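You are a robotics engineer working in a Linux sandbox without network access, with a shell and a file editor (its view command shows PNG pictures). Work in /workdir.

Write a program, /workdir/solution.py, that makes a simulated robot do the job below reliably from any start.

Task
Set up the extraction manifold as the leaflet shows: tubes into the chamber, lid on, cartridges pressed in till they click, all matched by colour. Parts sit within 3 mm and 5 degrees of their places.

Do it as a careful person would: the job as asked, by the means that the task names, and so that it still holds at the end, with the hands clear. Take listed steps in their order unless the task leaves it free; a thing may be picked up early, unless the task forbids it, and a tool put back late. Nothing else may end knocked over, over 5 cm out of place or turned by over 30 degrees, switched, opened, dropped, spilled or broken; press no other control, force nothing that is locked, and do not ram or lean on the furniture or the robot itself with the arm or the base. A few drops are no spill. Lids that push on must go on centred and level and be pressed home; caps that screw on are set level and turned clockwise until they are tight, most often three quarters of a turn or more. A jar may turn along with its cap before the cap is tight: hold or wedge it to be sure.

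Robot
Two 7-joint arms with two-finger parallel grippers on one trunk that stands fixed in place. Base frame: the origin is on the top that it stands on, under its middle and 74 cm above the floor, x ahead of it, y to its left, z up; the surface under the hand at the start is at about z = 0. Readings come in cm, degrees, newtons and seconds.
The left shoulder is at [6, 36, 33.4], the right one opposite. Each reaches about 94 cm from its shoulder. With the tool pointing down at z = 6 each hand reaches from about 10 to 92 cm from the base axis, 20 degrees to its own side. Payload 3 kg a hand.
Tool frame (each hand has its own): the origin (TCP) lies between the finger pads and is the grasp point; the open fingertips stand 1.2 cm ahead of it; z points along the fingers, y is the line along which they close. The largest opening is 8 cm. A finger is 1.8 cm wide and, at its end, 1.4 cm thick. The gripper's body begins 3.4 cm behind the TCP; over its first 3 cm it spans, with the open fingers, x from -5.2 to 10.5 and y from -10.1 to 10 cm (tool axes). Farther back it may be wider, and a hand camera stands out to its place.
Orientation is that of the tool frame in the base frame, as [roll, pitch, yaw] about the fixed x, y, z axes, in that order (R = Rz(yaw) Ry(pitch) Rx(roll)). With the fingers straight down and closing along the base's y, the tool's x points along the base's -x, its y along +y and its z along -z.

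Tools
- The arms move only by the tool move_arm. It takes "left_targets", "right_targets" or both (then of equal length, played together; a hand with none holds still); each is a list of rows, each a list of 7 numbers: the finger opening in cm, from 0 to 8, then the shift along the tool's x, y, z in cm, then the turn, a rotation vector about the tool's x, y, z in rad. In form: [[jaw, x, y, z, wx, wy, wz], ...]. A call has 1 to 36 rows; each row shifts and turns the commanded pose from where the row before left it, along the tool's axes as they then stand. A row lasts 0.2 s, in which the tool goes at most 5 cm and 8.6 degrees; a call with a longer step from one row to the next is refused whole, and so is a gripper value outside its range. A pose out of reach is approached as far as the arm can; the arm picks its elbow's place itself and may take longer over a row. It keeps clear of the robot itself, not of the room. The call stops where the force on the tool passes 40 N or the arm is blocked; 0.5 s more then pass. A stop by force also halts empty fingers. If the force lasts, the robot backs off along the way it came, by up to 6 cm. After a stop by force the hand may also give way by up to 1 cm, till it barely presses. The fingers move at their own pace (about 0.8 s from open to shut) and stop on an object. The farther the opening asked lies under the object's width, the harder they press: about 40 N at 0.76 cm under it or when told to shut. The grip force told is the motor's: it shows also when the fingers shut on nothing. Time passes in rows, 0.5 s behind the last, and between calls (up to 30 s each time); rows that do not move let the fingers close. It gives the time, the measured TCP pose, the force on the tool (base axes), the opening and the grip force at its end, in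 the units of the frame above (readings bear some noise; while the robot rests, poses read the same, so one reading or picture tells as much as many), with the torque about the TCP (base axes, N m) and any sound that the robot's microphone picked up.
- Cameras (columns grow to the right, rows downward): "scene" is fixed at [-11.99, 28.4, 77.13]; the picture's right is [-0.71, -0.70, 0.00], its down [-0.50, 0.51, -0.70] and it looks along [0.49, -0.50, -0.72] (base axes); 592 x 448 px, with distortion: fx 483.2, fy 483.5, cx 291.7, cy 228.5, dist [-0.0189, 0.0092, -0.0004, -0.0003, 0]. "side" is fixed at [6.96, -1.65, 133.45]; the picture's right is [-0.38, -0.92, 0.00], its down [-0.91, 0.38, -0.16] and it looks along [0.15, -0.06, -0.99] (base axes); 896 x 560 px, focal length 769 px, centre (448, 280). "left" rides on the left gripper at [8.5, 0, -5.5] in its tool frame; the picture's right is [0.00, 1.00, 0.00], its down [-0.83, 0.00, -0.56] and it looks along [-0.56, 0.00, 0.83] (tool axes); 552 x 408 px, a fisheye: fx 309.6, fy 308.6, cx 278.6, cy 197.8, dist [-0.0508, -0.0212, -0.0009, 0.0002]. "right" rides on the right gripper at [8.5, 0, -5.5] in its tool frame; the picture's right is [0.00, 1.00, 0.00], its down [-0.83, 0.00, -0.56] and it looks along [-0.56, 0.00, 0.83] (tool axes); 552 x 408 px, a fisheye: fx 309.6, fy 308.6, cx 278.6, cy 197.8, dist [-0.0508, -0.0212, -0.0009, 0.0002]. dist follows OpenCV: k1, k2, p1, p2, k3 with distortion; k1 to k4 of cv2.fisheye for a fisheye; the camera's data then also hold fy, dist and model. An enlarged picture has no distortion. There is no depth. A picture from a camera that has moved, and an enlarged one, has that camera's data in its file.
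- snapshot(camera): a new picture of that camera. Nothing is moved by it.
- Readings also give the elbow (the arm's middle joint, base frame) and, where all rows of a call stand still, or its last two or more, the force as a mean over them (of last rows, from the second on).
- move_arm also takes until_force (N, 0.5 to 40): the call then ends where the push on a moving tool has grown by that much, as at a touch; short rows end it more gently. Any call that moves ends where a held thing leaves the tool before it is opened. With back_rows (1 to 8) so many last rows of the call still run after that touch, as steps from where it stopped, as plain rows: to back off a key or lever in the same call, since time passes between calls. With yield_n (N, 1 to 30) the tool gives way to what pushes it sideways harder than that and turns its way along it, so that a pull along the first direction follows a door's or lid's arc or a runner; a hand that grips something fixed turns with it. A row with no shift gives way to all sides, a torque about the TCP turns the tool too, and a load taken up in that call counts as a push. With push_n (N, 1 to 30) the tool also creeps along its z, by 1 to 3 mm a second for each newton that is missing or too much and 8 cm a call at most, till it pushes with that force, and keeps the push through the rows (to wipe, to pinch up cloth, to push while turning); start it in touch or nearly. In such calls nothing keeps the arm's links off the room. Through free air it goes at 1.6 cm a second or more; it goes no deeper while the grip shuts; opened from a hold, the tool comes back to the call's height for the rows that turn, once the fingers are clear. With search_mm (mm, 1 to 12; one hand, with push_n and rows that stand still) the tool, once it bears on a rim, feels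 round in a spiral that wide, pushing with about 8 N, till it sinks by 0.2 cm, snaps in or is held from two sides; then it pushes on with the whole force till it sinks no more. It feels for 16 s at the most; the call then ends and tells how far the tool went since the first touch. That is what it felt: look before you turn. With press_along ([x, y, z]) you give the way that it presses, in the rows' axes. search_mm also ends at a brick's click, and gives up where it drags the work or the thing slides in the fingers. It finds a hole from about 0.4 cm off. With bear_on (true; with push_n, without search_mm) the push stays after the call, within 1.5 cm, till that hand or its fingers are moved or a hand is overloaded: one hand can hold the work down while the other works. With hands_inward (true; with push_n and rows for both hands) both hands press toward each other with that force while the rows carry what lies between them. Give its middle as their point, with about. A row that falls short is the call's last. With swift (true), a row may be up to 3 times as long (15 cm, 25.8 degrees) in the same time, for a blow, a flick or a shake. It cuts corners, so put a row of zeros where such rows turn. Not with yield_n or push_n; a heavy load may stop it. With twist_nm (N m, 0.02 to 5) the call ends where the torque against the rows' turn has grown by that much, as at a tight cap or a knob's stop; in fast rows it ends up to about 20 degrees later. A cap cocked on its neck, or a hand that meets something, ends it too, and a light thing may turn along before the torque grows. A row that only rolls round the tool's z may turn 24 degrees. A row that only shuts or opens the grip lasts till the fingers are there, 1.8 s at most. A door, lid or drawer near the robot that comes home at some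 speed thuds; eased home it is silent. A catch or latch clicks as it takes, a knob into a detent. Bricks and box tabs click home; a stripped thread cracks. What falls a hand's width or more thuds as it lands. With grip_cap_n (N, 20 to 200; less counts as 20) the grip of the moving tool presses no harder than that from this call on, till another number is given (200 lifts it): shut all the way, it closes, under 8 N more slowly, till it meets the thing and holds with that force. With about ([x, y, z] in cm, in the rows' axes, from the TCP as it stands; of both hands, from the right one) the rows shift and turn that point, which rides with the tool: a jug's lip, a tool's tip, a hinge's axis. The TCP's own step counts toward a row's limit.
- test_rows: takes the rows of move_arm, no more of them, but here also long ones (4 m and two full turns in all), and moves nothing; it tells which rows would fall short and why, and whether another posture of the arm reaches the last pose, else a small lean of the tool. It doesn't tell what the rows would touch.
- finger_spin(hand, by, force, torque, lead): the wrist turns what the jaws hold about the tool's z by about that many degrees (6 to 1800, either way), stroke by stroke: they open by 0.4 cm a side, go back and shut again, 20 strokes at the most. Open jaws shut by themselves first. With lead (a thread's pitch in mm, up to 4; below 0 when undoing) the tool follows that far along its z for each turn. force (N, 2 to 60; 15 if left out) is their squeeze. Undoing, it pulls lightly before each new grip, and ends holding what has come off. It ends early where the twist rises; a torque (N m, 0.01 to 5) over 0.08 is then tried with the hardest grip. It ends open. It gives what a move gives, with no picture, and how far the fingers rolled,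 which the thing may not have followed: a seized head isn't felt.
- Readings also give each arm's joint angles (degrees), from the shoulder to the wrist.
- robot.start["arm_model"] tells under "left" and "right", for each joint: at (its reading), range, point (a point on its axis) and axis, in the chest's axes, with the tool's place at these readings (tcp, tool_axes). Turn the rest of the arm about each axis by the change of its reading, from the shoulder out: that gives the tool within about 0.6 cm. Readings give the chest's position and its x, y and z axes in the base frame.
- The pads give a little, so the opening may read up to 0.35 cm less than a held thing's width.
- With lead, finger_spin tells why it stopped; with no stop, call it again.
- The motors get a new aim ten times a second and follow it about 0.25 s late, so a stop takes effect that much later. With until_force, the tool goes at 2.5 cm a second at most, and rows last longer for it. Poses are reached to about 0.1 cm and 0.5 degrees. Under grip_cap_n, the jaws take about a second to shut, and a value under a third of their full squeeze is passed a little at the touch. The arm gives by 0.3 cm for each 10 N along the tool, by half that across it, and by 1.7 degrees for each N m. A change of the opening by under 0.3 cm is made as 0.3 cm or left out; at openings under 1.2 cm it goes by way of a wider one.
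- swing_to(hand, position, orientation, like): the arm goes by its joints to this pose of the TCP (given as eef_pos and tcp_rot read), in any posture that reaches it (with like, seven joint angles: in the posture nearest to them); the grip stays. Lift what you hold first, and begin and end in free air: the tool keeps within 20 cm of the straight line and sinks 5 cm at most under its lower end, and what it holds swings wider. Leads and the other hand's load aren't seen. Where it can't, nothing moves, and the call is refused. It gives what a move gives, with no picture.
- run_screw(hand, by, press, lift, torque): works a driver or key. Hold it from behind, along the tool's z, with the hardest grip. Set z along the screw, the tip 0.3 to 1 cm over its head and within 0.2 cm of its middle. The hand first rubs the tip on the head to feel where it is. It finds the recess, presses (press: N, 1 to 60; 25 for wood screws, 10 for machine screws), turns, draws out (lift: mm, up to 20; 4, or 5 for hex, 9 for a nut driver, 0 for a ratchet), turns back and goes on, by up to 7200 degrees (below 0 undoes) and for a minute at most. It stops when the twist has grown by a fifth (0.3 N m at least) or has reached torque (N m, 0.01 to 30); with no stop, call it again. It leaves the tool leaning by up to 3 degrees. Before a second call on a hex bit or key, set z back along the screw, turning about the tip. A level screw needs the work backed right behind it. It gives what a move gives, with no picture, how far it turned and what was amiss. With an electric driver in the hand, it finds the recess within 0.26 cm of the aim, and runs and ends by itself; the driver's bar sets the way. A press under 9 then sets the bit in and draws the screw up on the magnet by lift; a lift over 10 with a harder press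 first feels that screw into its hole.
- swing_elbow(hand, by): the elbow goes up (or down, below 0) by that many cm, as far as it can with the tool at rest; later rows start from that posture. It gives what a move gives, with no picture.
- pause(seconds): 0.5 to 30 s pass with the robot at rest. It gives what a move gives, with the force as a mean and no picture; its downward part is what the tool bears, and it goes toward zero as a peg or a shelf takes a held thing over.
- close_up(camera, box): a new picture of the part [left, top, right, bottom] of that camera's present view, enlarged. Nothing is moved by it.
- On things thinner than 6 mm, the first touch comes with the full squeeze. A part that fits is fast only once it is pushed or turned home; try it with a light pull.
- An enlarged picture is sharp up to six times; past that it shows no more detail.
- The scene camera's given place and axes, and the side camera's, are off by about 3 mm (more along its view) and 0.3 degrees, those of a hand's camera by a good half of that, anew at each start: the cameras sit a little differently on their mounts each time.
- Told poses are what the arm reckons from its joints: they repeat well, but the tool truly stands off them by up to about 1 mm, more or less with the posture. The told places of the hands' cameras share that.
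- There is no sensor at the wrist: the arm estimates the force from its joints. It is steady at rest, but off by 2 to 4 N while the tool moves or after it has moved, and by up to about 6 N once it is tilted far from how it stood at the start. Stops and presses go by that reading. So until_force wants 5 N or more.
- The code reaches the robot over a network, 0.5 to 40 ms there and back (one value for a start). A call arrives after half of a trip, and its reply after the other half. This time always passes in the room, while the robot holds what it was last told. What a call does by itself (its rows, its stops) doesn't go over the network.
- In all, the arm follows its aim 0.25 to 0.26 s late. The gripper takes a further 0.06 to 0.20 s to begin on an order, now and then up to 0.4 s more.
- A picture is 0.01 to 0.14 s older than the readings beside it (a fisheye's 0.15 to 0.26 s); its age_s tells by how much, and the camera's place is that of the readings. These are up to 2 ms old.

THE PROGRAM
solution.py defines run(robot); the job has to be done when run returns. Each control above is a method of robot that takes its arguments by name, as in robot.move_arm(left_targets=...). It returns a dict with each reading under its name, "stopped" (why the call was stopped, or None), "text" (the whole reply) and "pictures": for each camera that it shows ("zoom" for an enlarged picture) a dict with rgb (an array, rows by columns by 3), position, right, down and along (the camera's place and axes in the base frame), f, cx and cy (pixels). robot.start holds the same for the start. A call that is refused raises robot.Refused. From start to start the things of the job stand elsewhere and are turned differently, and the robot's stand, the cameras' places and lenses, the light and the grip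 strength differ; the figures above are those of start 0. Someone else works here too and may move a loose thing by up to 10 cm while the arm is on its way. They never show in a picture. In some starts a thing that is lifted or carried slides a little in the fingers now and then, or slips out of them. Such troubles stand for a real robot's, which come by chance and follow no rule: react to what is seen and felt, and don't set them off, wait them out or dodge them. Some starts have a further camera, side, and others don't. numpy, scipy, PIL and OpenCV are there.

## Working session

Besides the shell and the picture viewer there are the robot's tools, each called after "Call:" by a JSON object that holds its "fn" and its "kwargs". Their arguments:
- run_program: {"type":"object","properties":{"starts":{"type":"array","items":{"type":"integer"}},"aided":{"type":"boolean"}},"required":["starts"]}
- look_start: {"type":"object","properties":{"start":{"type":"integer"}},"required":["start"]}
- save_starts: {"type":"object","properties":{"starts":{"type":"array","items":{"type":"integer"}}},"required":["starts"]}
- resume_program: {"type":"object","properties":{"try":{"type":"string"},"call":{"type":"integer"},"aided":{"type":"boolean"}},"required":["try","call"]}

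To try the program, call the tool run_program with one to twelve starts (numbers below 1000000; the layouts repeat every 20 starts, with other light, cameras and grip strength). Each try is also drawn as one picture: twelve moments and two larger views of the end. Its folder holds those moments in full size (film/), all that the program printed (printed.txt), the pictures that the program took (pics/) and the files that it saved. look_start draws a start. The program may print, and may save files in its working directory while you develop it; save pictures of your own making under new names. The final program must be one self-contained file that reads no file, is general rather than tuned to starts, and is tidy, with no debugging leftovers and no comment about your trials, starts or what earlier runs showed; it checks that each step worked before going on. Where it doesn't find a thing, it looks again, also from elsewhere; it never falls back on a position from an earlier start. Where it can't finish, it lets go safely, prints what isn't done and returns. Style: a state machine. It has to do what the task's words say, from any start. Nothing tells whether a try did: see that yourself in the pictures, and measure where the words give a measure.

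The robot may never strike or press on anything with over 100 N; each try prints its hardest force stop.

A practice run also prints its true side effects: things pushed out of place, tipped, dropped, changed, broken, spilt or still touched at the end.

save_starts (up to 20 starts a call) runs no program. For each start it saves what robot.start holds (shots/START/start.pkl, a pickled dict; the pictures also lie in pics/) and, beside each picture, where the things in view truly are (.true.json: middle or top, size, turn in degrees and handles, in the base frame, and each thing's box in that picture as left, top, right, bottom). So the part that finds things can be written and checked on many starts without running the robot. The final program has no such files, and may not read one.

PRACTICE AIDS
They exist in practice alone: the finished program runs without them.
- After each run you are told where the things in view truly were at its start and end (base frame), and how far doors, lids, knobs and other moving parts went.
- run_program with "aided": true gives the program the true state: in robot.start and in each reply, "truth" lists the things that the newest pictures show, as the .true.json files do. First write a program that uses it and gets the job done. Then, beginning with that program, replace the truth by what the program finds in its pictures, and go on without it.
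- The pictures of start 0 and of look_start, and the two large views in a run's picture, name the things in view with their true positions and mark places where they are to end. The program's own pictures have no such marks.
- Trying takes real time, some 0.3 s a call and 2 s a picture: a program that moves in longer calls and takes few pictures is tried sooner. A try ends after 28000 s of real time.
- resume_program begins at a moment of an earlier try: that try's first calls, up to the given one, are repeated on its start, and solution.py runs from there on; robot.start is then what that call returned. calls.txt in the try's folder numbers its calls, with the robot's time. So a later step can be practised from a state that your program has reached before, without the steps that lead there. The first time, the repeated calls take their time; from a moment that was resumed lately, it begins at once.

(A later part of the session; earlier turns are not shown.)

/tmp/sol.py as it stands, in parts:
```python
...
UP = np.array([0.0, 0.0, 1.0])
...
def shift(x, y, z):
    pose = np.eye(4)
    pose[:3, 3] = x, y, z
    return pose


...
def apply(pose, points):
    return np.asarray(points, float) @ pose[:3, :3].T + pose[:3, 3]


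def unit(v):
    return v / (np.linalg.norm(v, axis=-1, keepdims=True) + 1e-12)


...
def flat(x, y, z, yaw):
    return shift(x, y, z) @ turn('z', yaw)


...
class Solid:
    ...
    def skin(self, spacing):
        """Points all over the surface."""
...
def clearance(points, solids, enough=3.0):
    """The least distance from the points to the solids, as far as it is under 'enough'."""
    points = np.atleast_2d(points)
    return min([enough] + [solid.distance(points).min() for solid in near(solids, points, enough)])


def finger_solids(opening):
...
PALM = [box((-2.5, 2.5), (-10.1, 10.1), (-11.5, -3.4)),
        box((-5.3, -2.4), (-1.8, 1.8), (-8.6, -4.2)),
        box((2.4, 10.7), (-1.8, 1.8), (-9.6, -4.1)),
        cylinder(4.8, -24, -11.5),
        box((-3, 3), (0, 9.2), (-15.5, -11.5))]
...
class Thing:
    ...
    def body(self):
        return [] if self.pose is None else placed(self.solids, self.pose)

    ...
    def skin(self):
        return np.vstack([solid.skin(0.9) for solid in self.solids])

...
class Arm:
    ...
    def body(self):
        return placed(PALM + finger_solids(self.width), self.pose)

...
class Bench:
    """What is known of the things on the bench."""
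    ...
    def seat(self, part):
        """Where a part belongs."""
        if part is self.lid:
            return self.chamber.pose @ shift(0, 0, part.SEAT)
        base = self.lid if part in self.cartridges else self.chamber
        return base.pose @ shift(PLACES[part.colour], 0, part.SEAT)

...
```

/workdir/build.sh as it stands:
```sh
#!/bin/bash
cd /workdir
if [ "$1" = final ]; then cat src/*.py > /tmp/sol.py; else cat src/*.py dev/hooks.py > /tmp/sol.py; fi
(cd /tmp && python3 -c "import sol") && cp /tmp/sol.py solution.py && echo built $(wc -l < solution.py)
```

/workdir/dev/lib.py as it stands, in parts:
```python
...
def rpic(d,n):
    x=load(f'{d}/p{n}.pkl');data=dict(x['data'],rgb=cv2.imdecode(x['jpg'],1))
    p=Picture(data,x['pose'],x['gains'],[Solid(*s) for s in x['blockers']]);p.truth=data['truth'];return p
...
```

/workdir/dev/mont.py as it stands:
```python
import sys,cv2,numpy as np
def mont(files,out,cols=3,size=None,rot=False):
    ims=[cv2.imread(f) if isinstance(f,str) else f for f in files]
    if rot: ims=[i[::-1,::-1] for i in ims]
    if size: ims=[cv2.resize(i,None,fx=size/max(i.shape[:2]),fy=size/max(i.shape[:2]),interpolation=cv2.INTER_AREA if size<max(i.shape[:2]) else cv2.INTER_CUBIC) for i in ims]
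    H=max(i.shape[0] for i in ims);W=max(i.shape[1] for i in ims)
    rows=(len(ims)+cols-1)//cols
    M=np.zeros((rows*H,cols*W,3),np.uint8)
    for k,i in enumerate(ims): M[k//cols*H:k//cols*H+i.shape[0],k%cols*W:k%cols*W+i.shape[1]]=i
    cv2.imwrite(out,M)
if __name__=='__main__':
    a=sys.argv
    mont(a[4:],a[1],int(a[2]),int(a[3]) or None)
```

```bash
cd /workdir && ls runs/054_start246/pics | grep -E "^(7[0-9][0-9])_" | grep png | tr '\n' ' '; echo; cat > /tmp/m.py <<'EOF'
import sys;sys.path.insert(0,'/workdir/dev')
from lib import *
d='/workdir/runs/054_start246'
ims=[]
for n in (628,631,672,675):
    p=rpic(d,n); im=np.uint8(np.clip(p.rgb,0,255))[...,::-1]; s=470/max(im.shape[:2]); im=cv2.resize(im,None,fx=s,fy=s); ims.append(cv2.copyMakeBorder(im,0,470-im.shape[0],0,470-im.shape[1],0))
cv2.imwrite('/tmp/a.png',np.hstack(ims))
b=Bench();b.chamber.pose=flat(31.2,-2.4,0,124.2);b.lid.pose=b.seat(b.lid)
for c in b.cartridges[1:]: c.pose=b.seat(c)
for tool_p,z,yaw in (((39.69,1.07,15.77),(0.180,0.003,-0.98),-163.0),((39.12,1.09,9.41),(0.346,0.037,-0.94),17.9),((37.82,0.95,14.12),(0.346,0.037,-0.94),17.9),((37.82,0.95,17),(0.346,0.037,-0.94),17.9),((37.82,0.95,20),(0.346,0.037,-0.94),17.9),((39.91,1.18,1.73),(0.346,0.037,-0.94),17.9)):
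    z=unit(np.array(z));h=np.array([np.cos(np.radians(yaw)),np.sin(np.radians(yaw)),0]);x=unit(h-UP*(h@z)/z[2]);T=shift(*tool_p);T[:3,:3]=np.c_[x,np.cross(z,x),z]
    print(tool_p,[ (t.name,[round(clearance(apply(T,s.skin(0.4)),t.body(),9),2) for s in PALM+finger_solids(8.0)]) for t in [b.lid]+b.cartridges[1:]])
EOF
./build.sh final; python3 /tmp/m.py; grep "leaflet \[" runs/054_start246/log.txt | sed -n 6,9p
```

```text
701_zoom.png 704_zoom.png 710_zoom.png 713_zoom.png 716_zoom.png 719_zoom.png 725_zoom.png 728_zoom.png 740_zoom.png 743_zoom.png 746_zoom.png 749_zoom.png 756_zoom.png 759_zoom.png 762_zoom.png 765_zoom.png 768_zoom.png 771_zoom.png 774_zoom.png 777_zoom.png 783_zoom.png 786_zoom.png 789_zoom.png 792_zoom.png 796_zoom.png 799_zoom.png 
built 2023
(39.69, 1.07, 15.77) [('lid', [np.float64(7.32), 9, np.float64(5.35), 9, 9, np.float64(6.72), np.float64(7.68), np.float64(5.06), np.float64(6.22)]), ('green cartridge', [np.float64(5.48), 9, np.float64(-0.66), np.float64(7.45), np.float64(8.35), np.float64(8.46), np.float64(8.61), 9, 9]), ('yellow cartridge', [np.float64(4.31), 9, np.float64(0.13), np.float64(7.5), np.float64(8.43), 9, 9, np.float64(6.82), np.float64(6.61)]), ('red cartridge', [np.float64(3.15), 9, np.float64(3.93), np.float64(8.25), 9, 9, 9, np.float64(5.64), np.float64(4.67)])]
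(39.12, 1.09, 9.41) [('lid', [np.float64(1.56), np.float64(0.6), np.float64(6.18), np.float64(5.94), np.float64(6.8), np.float64(1.89), np.float64(1.38), np.float64(4.74), np.float64(4.64)]), ('green cartridge', [np.float64(1.89), np.float64(0.49), np.float64(7.12), np.float64(-0.12), np.float64(1.36), 9, 9, np.float64(8.62), np.float64(8.3)]), ('yellow cartridge', [np.float64(0.81), np.float64(0.81), np.float64(6.16), np.float64(-0.03), np.float64(0.41), np.float64(6.8), np.float64(5.82), 9, 9]), ('red cartridge', [np.float64(0.03), np.float64(4.42), np.float64(7.03), np.float64(2.35), np.float64(0.55), np.float64(5.76), np.float64(3.82), 9, 9])]
(37.82, 0.95, 14.12) [('lid', [np.float64(4.51), np.float64(3.7), 9, 9, 9, np.float64(2.94), np.float64(4.09), np.float64(4.59), np.float64(5.19)]), ('green cartridge', [np.float64(2.26), np.float64(-0.18), np.float64(7.15), np.float64(4.19), np.float64(4.83), np.float64(7.44), np.float64(7.75), np.float64(6.88), np.float64(7.11)]), ('yellow cartridge', [np.float64(1.21), np.float64(0.7), np.float64(6.3), np.float64(4.66), np.float64(5.01), np.float64(4.91), np.float64(4.52), np.float64(8.39), np.float64(8.89)]), ('red cartridge', [np.float64(0.14), np.float64(4.5), np.float64(7.18), np.float64(5.91), np.float64(5.31), np.float64(3.94), np.float64(2.59), 9, 9])]
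(37.82, 0.95, 17) [('lid', [np.float64(7.3), np.float64(6.53), 9, 9, 9, np.float64(5.65), np.float64(6.19), np.float64(6.41), np.float64(7.36)]), ('green cartridge', [np.float64(3.24), np.float64(0.45), np.float64(8.14), np.float64(7.07), np.float64(7.71), np.float64(7.32), np.float64(7.56), np.float64(6.88), np.float64(7.01)]), ('yellow cartridge', [np.float64(2.18), np.float64(0.59), np.float64(7.23), np.float64(7.48), np.float64(7.89), np.float64(4.85), np.float64(4.41), np.float64(8.36), np.float64(8.84)]), ('red cartridge', [np.float64(1.2), np.float64(4.39), np.float64(7.87), np.float64(8.55), np.float64(8.18), np.float64(3.91), np.float64(2.63), 9, 9])]
(37.82, 0.95, 20) [('lid', [9, 9, 9, 9, 9, np.float64(7.81), np.float64(8.69), np.float64(8.91), 9]), ('green cartridge', [np.float64(4.67), np.float64(3.07), 9, 9, 9, np.float64(7.33), np.float64(7.66), np.float64(6.69), np.float64(6.93)]), ('yellow cartridge', [np.float64(4.1), np.float64(3.25), np.float64(8.82), 9, 9, np.float64(4.87), np.float64(4.91), np.float64(8.19), np.float64(8.7)]), ('red cartridge', [np.float64(3.86), np.float64(5.46), 9, 9, 9, np.float64(3.98), np.float64(3.85), 9, 9])]
(39.91, 1.18, 1.73) [('lid', [np.float64(-0.7), np.float64(-0.1), np.float64(4.1), np.float64(-0.26), np.float64(-0.02), np.float64(7.18), np.float64(3.97), 9, np.float64(6.92)]), ('green cartridge', [np.float64(3.07), np.float64(4.22), np.float64(8.23), np.float64(-0.72), np.float64(1.06), 9, 9, 9, 9]), ('yellow cartridge', [np.float64(1.85), np.float64(3.91), np.float64(7.19), np.float64(-0.72), np.float64(-0.13), 9, 9, 9, 9]), ('red cartridge', [np.float64(0.68), np.float64(6.1), np.float64(7.82), np.float64(2.08), np.float64(-0.69), 9, np.float64(8.32), 9, 9])]
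     leaflet [43.28 5.23 -0.00|z -0.001 0.000 1.00|yaw 2.6]
     leaflet [43.23 5.21 -0.00|z -0.001 -0.000 1.00|yaw 2.7]
     leaflet [43.17 5.25 -0.00|z 0.000 -0.001 1.00|yaw 2.5]
     leaflet [43.24 5.23 -0.00|z -0.001 -0.000 1.00|yaw 2.7]
```

View /tmp/a.png

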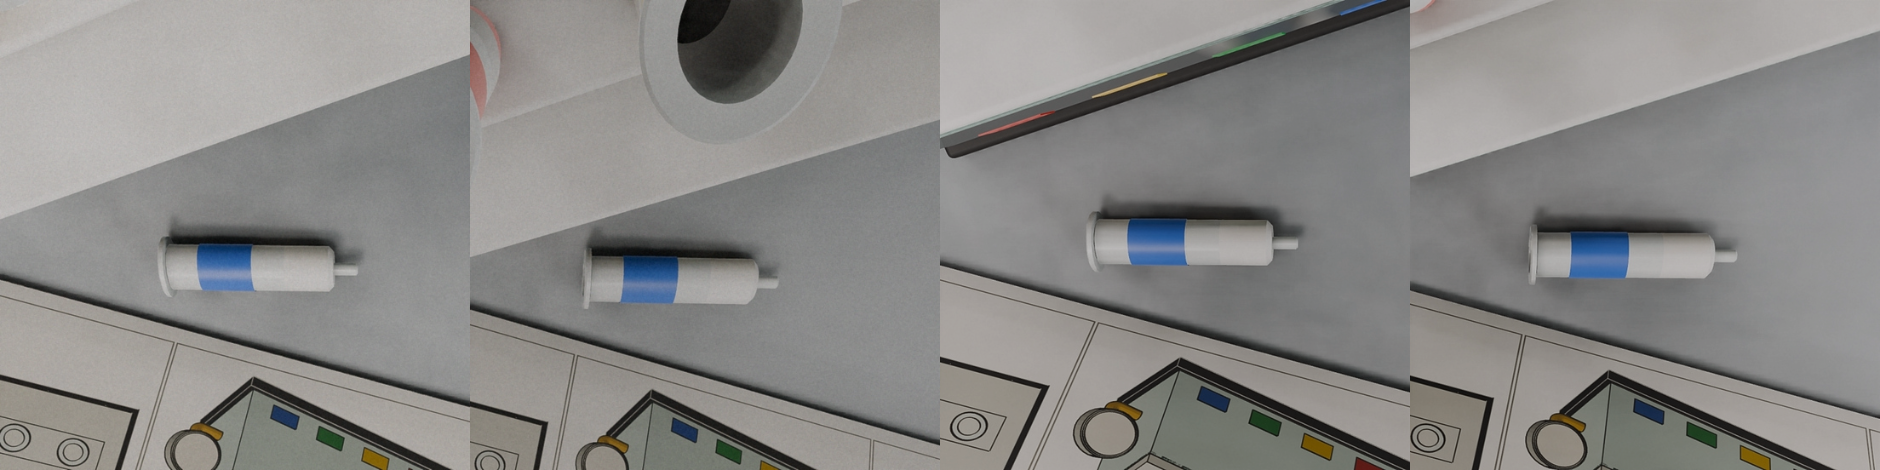

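```bash
cd /workdir && wc -l src/*.py && cat build.sh && ls dev | head -80
```

```text
   99 src/a_geometry.py
   85 src/b_arm.py
  101 src/c_solids.py
  189 src/d_pictures.py
  241 src/e_things.py
  163 src/f_search.py
  208 src/g_hands.py
  145 src/h_bench.py
  264 src/i_plans.py
  102 src/j_pilot.py
  426 src/k_job.py
 2023 total
#!/bin/bash
cd /workdir
if [ "$1" = final ]; then cat src/*.py > /tmp/sol.py; else cat src/*.py dev/hooks.py > /tmp/sol.py; fi
(cd /tmp && python3 -c "import sol") && cp /tmp/sol.py solution.py && echo built $(wc -l < solution.py)
ba.py
base.py
cal1.pkl
cal13.pkl
cal8.pkl
collect.py
drop.py
drop2.py
ed.py
exp_reach.py
exp_text.py
final_v1.py
final_v2.py
flange.py
fshow.py
grid.py
hooks.py
ins.py
kin.py
last.py
lib.py
mont.py
mounts.pkl
moved.py
offgrip.py
perch.py
probe180.py
res180.py
shape.py
show.py
skew.py
sum.py
t_180.py
t_180b.py
t_180c.py
t_201.py
t_201b.py
t_edge.py
t_fall.py
t_fallplot.py
t_hand.py
t_leaf.py
t_leaf2.py
t_lean.py
t_lid.py
t_loose.py
t_lying.py
t_plan.py
t_read.py
t_refit.py
t_rod.py
t_seat.py
t_slide.py
t_slips.py
t_survey.py
t_tilt.py
t_tilt2.py
t_top.py
t_twin.py
t_twin2.py
t_under.py
taps.py
tilts.py
vis.py
x_217.py
x_probe.py
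x_tilt.py
x_tilt2.py
```

```bash
cd /workdir && cat src/i_plans.py src/j_pilot.py
```

```text
# --------------------------------------------------------------------------- planning

LEANS = (0, 10, -10, 20, -20, 30, -30, -40)
RUN_UP, HEADROOM, STAND_OFF = 2.5, 2.0, 6.0
REGRIP_COST, SKEW_COST = 7.0, 9.0
SKEWS = (20, 3.6, (1.0, 2.1, 3.2, 4.3, 5.4)), (40, 4.8, (1.7, 2.7, 3.7, 4.7)), (55, 6.6, (2.6, 3.8))

Pick = collections.namedtuple('Pick', 'arm part grip opening width regrip')


def cheapest(options, surcharge=lambda option: 0):
    """The cheapest of the (cost, option) pairs, once the options' surcharges are added."""
    best = np.inf, None
    for cost, option in sorted(options, key=lambda pair: pair[0]):
        if cost >= best[0]:
            break
        cost += surcharge(option)
        if cost < best[0]:
            best = cost, option
    return best


def crowding(skins, poses, solids, daring=0.0):
    """A cost that grows as the skins, at these poses, come near to the solids.

    Daring counts as so much more room; for any skin but the palm's, a third of it.
    """
    rooms = {}
    for skin, pose in itertools.product(skins, poses):
        points, more = apply(pose, skin), daring if skin is PALM_SKIN else daring / 3
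        for solid in near(solids, points, 1.0):
            rooms[solid] = min(rooms.get(solid, 1.0), solid.distance(points).min() + more)
            if rooms[solid] < 0.05:
                return np.inf
    return sum(0.4 / room - 0.4 for room in rooms.values())


def leaning(lean):
    return (lean / 16) ** 2


def from_the_top(grip):
    return grip[2, 2] < -0.7


def upright_grips(part):
    """Cost and grip of the ways to hold a part from the top, at all leans of the hand."""
    return [(cost + leaning(lean), grip) for lean in LEANS for cost, grip in part.top_grips(lean)]


def lying_grips(rod):
    """Cost, grip, opening and width of the ways to take a lying rod from above."""
    above = np.degrees(np.arctan2(-rod.pose[2, 1], -rod.pose[2, 0]))
    for roll, side, back in itertools.product(range(-30, 31, 10), (1, -1), (0.5, 0.65, 0.8)):
        spun = turn('z', above + roll + 90 - 90 * side)
        cost = leaning(roll) + 20 * (back - 0.5) ** 2
        for depth, tilt, opening in itertools.product(
                (1.2, 1.8, 2.4, 3.0, 3.7, 4.2, 4.8, 5.4, 5.9), (75, 90, 105), (2.8, 2.3)):
            grip = drawn_back(spun @ pointing_down((0, 0, -depth), 0, side * tilt), back)
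            more = leaning(tilt - 90) / 2 + min(1.0, (depth - 4.6) ** 2 / 2) + 2 * (2.8 - opening)
            yield cost + more, grip, opening, rod.WIDTH
        endways = spun @ pointing_down((0, 0, -rod.LENGTH / 2), 0, side * 90) @ turn('z', 90)
        yield cost + 3, drawn_back(endways, back), 8.0, rod.LENGTH


def skewed_grips(rod, obstacles):
    """Likewise for a rod in a tight place: the pads come down askew and swing it round."""
    for (skew, opening, depths), way in itertools.product(SKEWS, (1, -1)):
        for point in (apply(rod.pose, [0, 0, -depth]) for depth in depths):
            swung = flat(*point, way * skew) @ shift(*-point) @ rod.pose
            if clearance(apply(raised(swung, 1.0), rod.skin), obstacles) < 0:
                continue
            for side, lean in itertools.product((90, -90), (0, 15, -15, 30, -30, -45)):
                tool = pointing_down(point + 0.6 * UP, yaw_of(swung @ turn('y', side)), lean)
                cost = SKEW_COST + leaning(skew / 2) + leaning(lean / 2)
                yield cost, inv(rod.pose) @ tool, opening, rod.WIDTH


class Planner:
    """Chooses which hand takes a part and how, and how it is handed over and put in."""

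    def __init__(self, bench, arms):
        self.bench, self.arms = bench, arms
        self.shunned = []
        self.daring = 0.0

    def shun(self, arm, tool):
        """Notes a pose that went badly, so that others are preferred."""
        self.shunned.append((arm, tool))

    def dare(self):
        """Allows a tighter way to a part that has none; the slow approach ends at a touch."""
        self.daring = min(0.8, self.daring + 0.27)

    def other(self, arm):
        return self.arms[1 - self.arms.index(arm)]

    def aloft(self, pose, skin):
        """The pose raised so far that the skin passes over all loose things."""
        lowest = apply(pose, skin)[:, 2].min()
        return raised(pose, max(0.0, self.bench.deck() + HEADROOM - lowest))

    def strain(self, arm, tool, lift):
        """How awkward it is to reach a pose from that far above."""
        posture, strain = arm.kinematics.solve(tool)
        if posture is not None:
            housing = arm.kinematics.chain(posture)[2]
            strain += crowding([WRIST_SKIN], [housing], self.bench.bodies())
        for height in (lift / 2, lift):
            if strain < np.inf:
                strain = max(strain, arm.kinematics.solve(raised(tool, height))[1])
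        for other, pose in self.shunned:
            if other is arm and np.hypot(*(pose - tool)[:2, 3]) < 3:
                strain += 1 + 1.5 * (tilt_between(pose, tool) < 6) + 3 * (gap(pose, tool)[1] < 20)
        return strain

    def taking(self, pick, obstacles):
        """The cost of bringing the hand to a part, shutting it and lifting."""
        tool = pick.part.pose @ pick.grip
        start = drawn_back(tool, RUN_UP)
        way_in = [tool, drawn_back(tool, RUN_UP / 2), *(raised(start, z) for z in (0, 3, 7))]
        cost = crowding([finger_skin(pick.opening), PALM_SKIN], way_in, obstacles, self.daring)
        if cost < np.inf:
            cost += crowding([finger_skin(pick.width)], [tool, raised(tool, 2)], obstacles,
                             self.daring) / 3
        if cost < np.inf:
            cost += self.strain(pick.arm, tool, self.bench.deck() + HEADROOM + 7 - tool[2, 3])
        return cost

    def placing(self, arm, part, held):
        """The cost of putting a held part in, and the best spin of it about its own axis."""
        seat = self.bench.seat(part)
        obstacles = self.bench.obstacles(part)
        lift = self.bench.deck() + HEADROOM - apply(seat, part.skin)[:, 2].min()

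        def surcharge(spin):
            tool = seat @ turn('z', spin) @ inv(held)
            cost = crowding([finger_skin(part.OPEN_TO_LEAVE), PALM_SKIN],
                            [raised(tool, z) for z in (-part.SINK, 1, 3)], obstacles)
            along_the_row = unit(tool[:2, 0]) @ seat[:2, 0]
            cost += 4 * along_the_row ** 4 * isinstance(part, Cartridge)
            return cost + self.strain(arm, tool, lift) if cost < np.inf else cost

        def detour(spin):
            return gap(arm.pose, seat @ turn('z', spin) @ inv(held))[1] / 200 * (arm.part is part)

        return cheapest([(detour(spin), spin) for spin in part.SPINS], surcharge)

    def direct(self, arm, part):
        """The best way for one hand to take a part from the top and put it in."""
        best, obstacles = (np.inf, None), self.bench.obstacles(part)
        for cost, grip in upright_grips(part):
            if cost < best[0]:
                cost += 0.3 * arm.parked + self.placing(arm, part, inv(grip))[0]
                picks = [(cost + more, Pick(arm, part, turn('z', spin) @ grip, opening, part.WIDTH,
                                            False))
                         for more, opening in ((0, part.OPEN_TO_TAKE), (5, part.OPEN_TO_LEAVE))
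                         for spin in part.SPINS]
                picks = [pair for pair in picks if pair[0] < best[0]]
                best = cheapest([best, cheapest(picks, lambda pick: self.taking(pick, obstacles))])
        return best

    def receiving(self, arm, rod):
        """The cost and the grip with which a hand best takes a rod over and puts it in."""
        return cheapest(upright_grips(rod), lambda grip: self.placing(arm, rod, inv(grip))[0])

    def meeting(self, giver, rod, held, grip):
        """The cost of handing a rod over, and the giver's and the taker's poses for it."""
        taker = self.other(giver)
        giving_hand = PALM + finger_solids(rod.WIDTH)
        offsets = [held @ turn('z', spin) @ grip for spin in range(0, 360, 30)]
        offsets = [(crowding([finger_skin(rod.OPEN_TO_TAKE), finger_skin(rod.WIDTH), PALM_SKIN],
                             [offset, drawn_back(offset, RUN_UP)], giving_hand), offset)
                   for offset in offsets]
        if min(cost for cost, _ in offsets) == np.inf:
            return np.inf, None
        height, side = self.bench.deck() + HEADROOM + 7, np.sign(held[0, 2])
        options = []
        for x, y, yaw, slant in itertools.product((27, 35), (-9, 0, 9), (-30, 0, 30), (30, 45, 60)):
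            giving = pointing_down((x, y, height), yaw + 90 * side * giver.side, -side * slant)
            options.append((self.openness(giver, giving), giving))
        meetings = []
        for cost, giving in sorted(options, key=lambda pair: pair[0])[:8]:
            cost, taking = cheapest([(cost + more, giving @ offset) for more, offset in offsets],
                                    lambda pose: self.openness(taker, pose))
            meetings.append((cost, (giving, taking)))
        return cheapest(meetings)

    def openness(self, arm, tool):
        """The strain of working at a pose in free air; endless where things are near."""
        poses = tool, drawn_back(tool, STAND_OFF)
        strain = max(arm.kinematics.solve(pose)[1] for pose in poses)
        points = np.vstack([apply(pose, PALM_SKIN) for pose in poses])
        clear = strain < np.inf and clearance(points, self.bench.obstacles()) > HEADROOM
        return strain if clear else np.inf

    def lying(self, rod):
        """The best way to take a lying rod: to hand it over, or else to regrip it elsewhere."""
        obstacles = near(self.bench.obstacles(rod), rod.pose[None, :3, 3], 22)
        receiving = {arm: self.receiving(self.other(arm), rod) for arm in self.arms}

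        @functools.cache
        def onward(arm, depth, tilt):
            cost, grip = receiving[arm]
            held = inv(drawn_back(pointing_down((0, 0, -depth), 0, tilt), 0.6))
            return cost + self.meeting(arm, rod, held, grip)[0] if cost < np.inf else cost

        def surcharge(pick):
            cost = self.taking(pick, obstacles)
            if cost == np.inf or pick.regrip:
                return cost
            mouth = inv(pick.grip)[:3, 2]
            tilt = np.degrees(np.arctan2(-mouth[0], -mouth[2]))
            return cost + onward(pick.arm, round(-pick.grip[2, 3] * 2) / 2, round(tilt))

        options, grips = [], [*lying_grips(rod), *skewed_grips(rod, obstacles)]
        for (cost, grip, opening, width), arm in itertools.product(grips, self.arms):
            options.append((cost + REGRIP_COST, Pick(arm, rod, grip, opening, width, True)))
            if opening < rod.OPEN_TO_TAKE and grip[2, 3] < -3.3:
                options.append((cost, Pick(arm, rod, grip, opening, width, False)))
        return cheapest(options, surcharge)

    def pick(self, part):
        """The cost of the best way to fetch a part, and that way."""
        if part.pose[2, 2] > 0.8:
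            return cheapest([self.direct(arm, part) for arm in self.arms])
        return self.lying(part) if isinstance(part, Rod) else (np.inf, None)

    def viewpoint(self, part):
        """A hand and a pose from which a part's seat is seen well, across the row."""
        seat, skin = self.bench.seat(part), hand_skin(8.0)
        options = []
        for arm, side, off in itertools.product(self.arms, (90, -90), (0, 20, -20, 40, -40)):
            pose = self.aloft(pointing_down(seat[:3, 3], yaw_of(seat) + side + off), skin)
            cost = leaning(off / 2) + 3 * arm.parked + gap(arm.pose, pose)[1] / 120
            cost += crowding([skin], [pose], self.bench.leaflet.body())
            options.append((cost + arm.kinematics.solve(pose)[1], (arm, pose)))
        return cheapest(options)[1]

    def clear_spot(self, arm):
        """A tool pose at which the held part touches the bench, with room to take it anew."""
        attitude, skin = np.eye(4), arm.skin()
        if from_the_top(inv(arm.held)):
            attitude[:3, :3] = arm.held[:3, :3].T
        else:
            attitude[:3, :3] = Rotation.align_vectors(
                [[1, 0, 0], UP], [arm.held[:3, 2], -UP], [1000, 1])[0].as_matrix()
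            anew = pointing_down(apply(attitude @ arm.held, [0, 0, -4.6]) + 0.6 * UP)
            skin = np.vstack([skin, apply(inv(attitude) @ anew, hand_skin(arm.part.OPEN_TO_TAKE))])
        height = -apply(attitude, arm.skin())[:, 2].min()
        obstacles = self.bench.obstacles(arm.part)[1:]
        places = np.array(list(itertools.product(range(18, 43, 2), range(-42, 43, 2))))
        order = np.argsort(np.linalg.norm(places - arm.pose[:2, 3], axis=1) + abs(places[:, 1]) / 2)
        for room in (2.0, 1.0):
            for x, y in places[order]:
                if clearance(np.array([x, y, 0.5]), obstacles, 5) < room + 1.5:
                    continue
                for tool in (flat(x, y, height, yaw) @ attitude for yaw in range(0, 360, 30)):
                    if (clearance(apply(tool, skin), obstacles) > room
                            and self.strain(arm, tool, self.bench.deck() + HEADROOM) < 2):
                        return tool
        return None


# --------------------------------------------------------------------------- travelling

SURVEY_WINDOW = [130, 0, 426, 290]
SURVEY_ROUNDS = [(34, 90), (24, 65), (41, 110)]


class Pilot:
    """Takes the hands from place to place, over the things on the bench."""

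    def __init__(self, bench, planner):
        self.bench, self.planner = bench, planner

    def rise(self, arm):
        above = self.planner.aloft(arm.pose, arm.skin())
        if not arm.is_at(above, 0.5):
            arm.follow([above], 1.5)

    def sweep(self, arm, goal, posture):
        """Follows the straight line between two postures, raised wherever it is too low."""
        skin, change = arm.skin(), posture - arm.joints
        tall = self.bench.leaflet.body() + self.planner.other(arm).body()
        distance, angle = gap(arm.pose, goal)
        far = distance > 13 or angle > 20 or abs(change[6]) > 90
        count = int(np.abs(change).max() / 6) + 2 if far else 2
        path = []
        for pose in arm.kinematics.chain(np.linspace(arm.joints, posture, count))[0][1:-1]:
            pose = self.planner.aloft(pose, skin)
            lifts = (z for z in range(25) if clearance(apply(raised(pose, z), skin), tall) > 1)
            path.append(raised(pose, next(lifts, 0)))
        for poses in (path + [goal], [goal]):
            if arm.follow(poses, 4.0 if arm.part is None else 3.0)['stopped']:
                raise Trouble(f'the {arm.hand} arm was stopped on its way')
            if arm.is_at(goal):
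                break
        sag = arm.kinematics.chain(posture)[1][2] - arm.kinematics.chain(arm.joints)[1][2]
        if sag > 6:
            with contextlib.suppress(Refusal):
                arm.call('swing_elbow', hand=arm.hand, by=float(sag))

    def park(self, arm):
        if not arm.parked:
            self.rise(arm)
            rest = arm.kinematics.chain(RESTING)[0]
            self.sweep(arm, rest, RESTING)
            if np.abs(arm.joints - RESTING).max() > 12 and arm.pose[2, 3] > 45:
                with contextlib.suppress(Refusal):
                    arm.swing(rest, RESTING)
            arm.parked = True

    def travel(self, arm, goal, opening=None, alone=True, within=0.4):
        """Takes a hand to a pose in free air, with the other out of the way unless it is needed."""
        if alone:
            self.park(self.planner.other(arm))
        self.rise(arm)
        if opening is not None and arm.part is None:
            arm.opening = opening
        posture = arm.kinematics.solve(goal, arm.joints)[0]
        if posture is not None:
            self.sweep(arm, goal, posture)
            if not arm.is_at(goal, within):
                arm.follow([goal])
            if not arm.is_at(goal, within) and alone:
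                arm.follow([raised(arm.pose, 10)])
                with contextlib.suppress(Refusal):
                    arm.swing(raised(goal, 10), posture)
                    arm.follow([goal])
        if not arm.is_at(goal, within):
            raise OutOfReach(arm, goal)

    def two_views(self, arm, hover, points, margin=1.0):
        """Pictures of the points from both sides of a pose."""
        pictures, skin = [], hand_skin(8.0)
        for side in (1, -1):
            steps = [self.planner.aloft(hover @ shift(0, side * y, -2), skin) for y in (5, 3, 1)]
            free = (pose for pose in steps if arm.kinematics.solve(pose)[1] < 4
                    and clearance(apply(pose, skin), FIXTURES + self.bench.leaflet.body()) > 1)
            try:
                self.travel(arm, next(free, hover), 8.0, within=5.0)
            except OutOfReach:
                self.travel(arm, hover, 8.0, within=3.0)
            pictures.append(arm.look(points, margin))
        return pictures

    def overview(self, arm, x, yaw):
        """Pictures of the bench from a row of places across it."""
        shots = []
        for y in (46, 26, 6, -14):
            pose = pointing_down((x, arm.side * y, 38), -arm.side * yaw)
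            if arm.kinematics.solve(pose)[1] < 3:
                self.travel(arm, pose, 8.0, within=3.0)
                if not arm.calibrated and arm.part is None:
                    arm.calibrate()
                shots.append((arm.zoom(SURVEY_WINDOW), arm.pose))
        if arm.gains is None:
            pixels = np.vstack([data['rgb'].reshape(-1, 3)[::7] for data, _ in shots])
            arm.gains = 140 / np.median(pixels, 0)
        pictures = [arm.develop(*shot) for shot in shots]
        for picture, (_, tool) in zip(pictures, shots if arm.part is not None else ()):
            picture.blockers += placed(arm.part.solids, tool @ arm.held)
        return pictures
```

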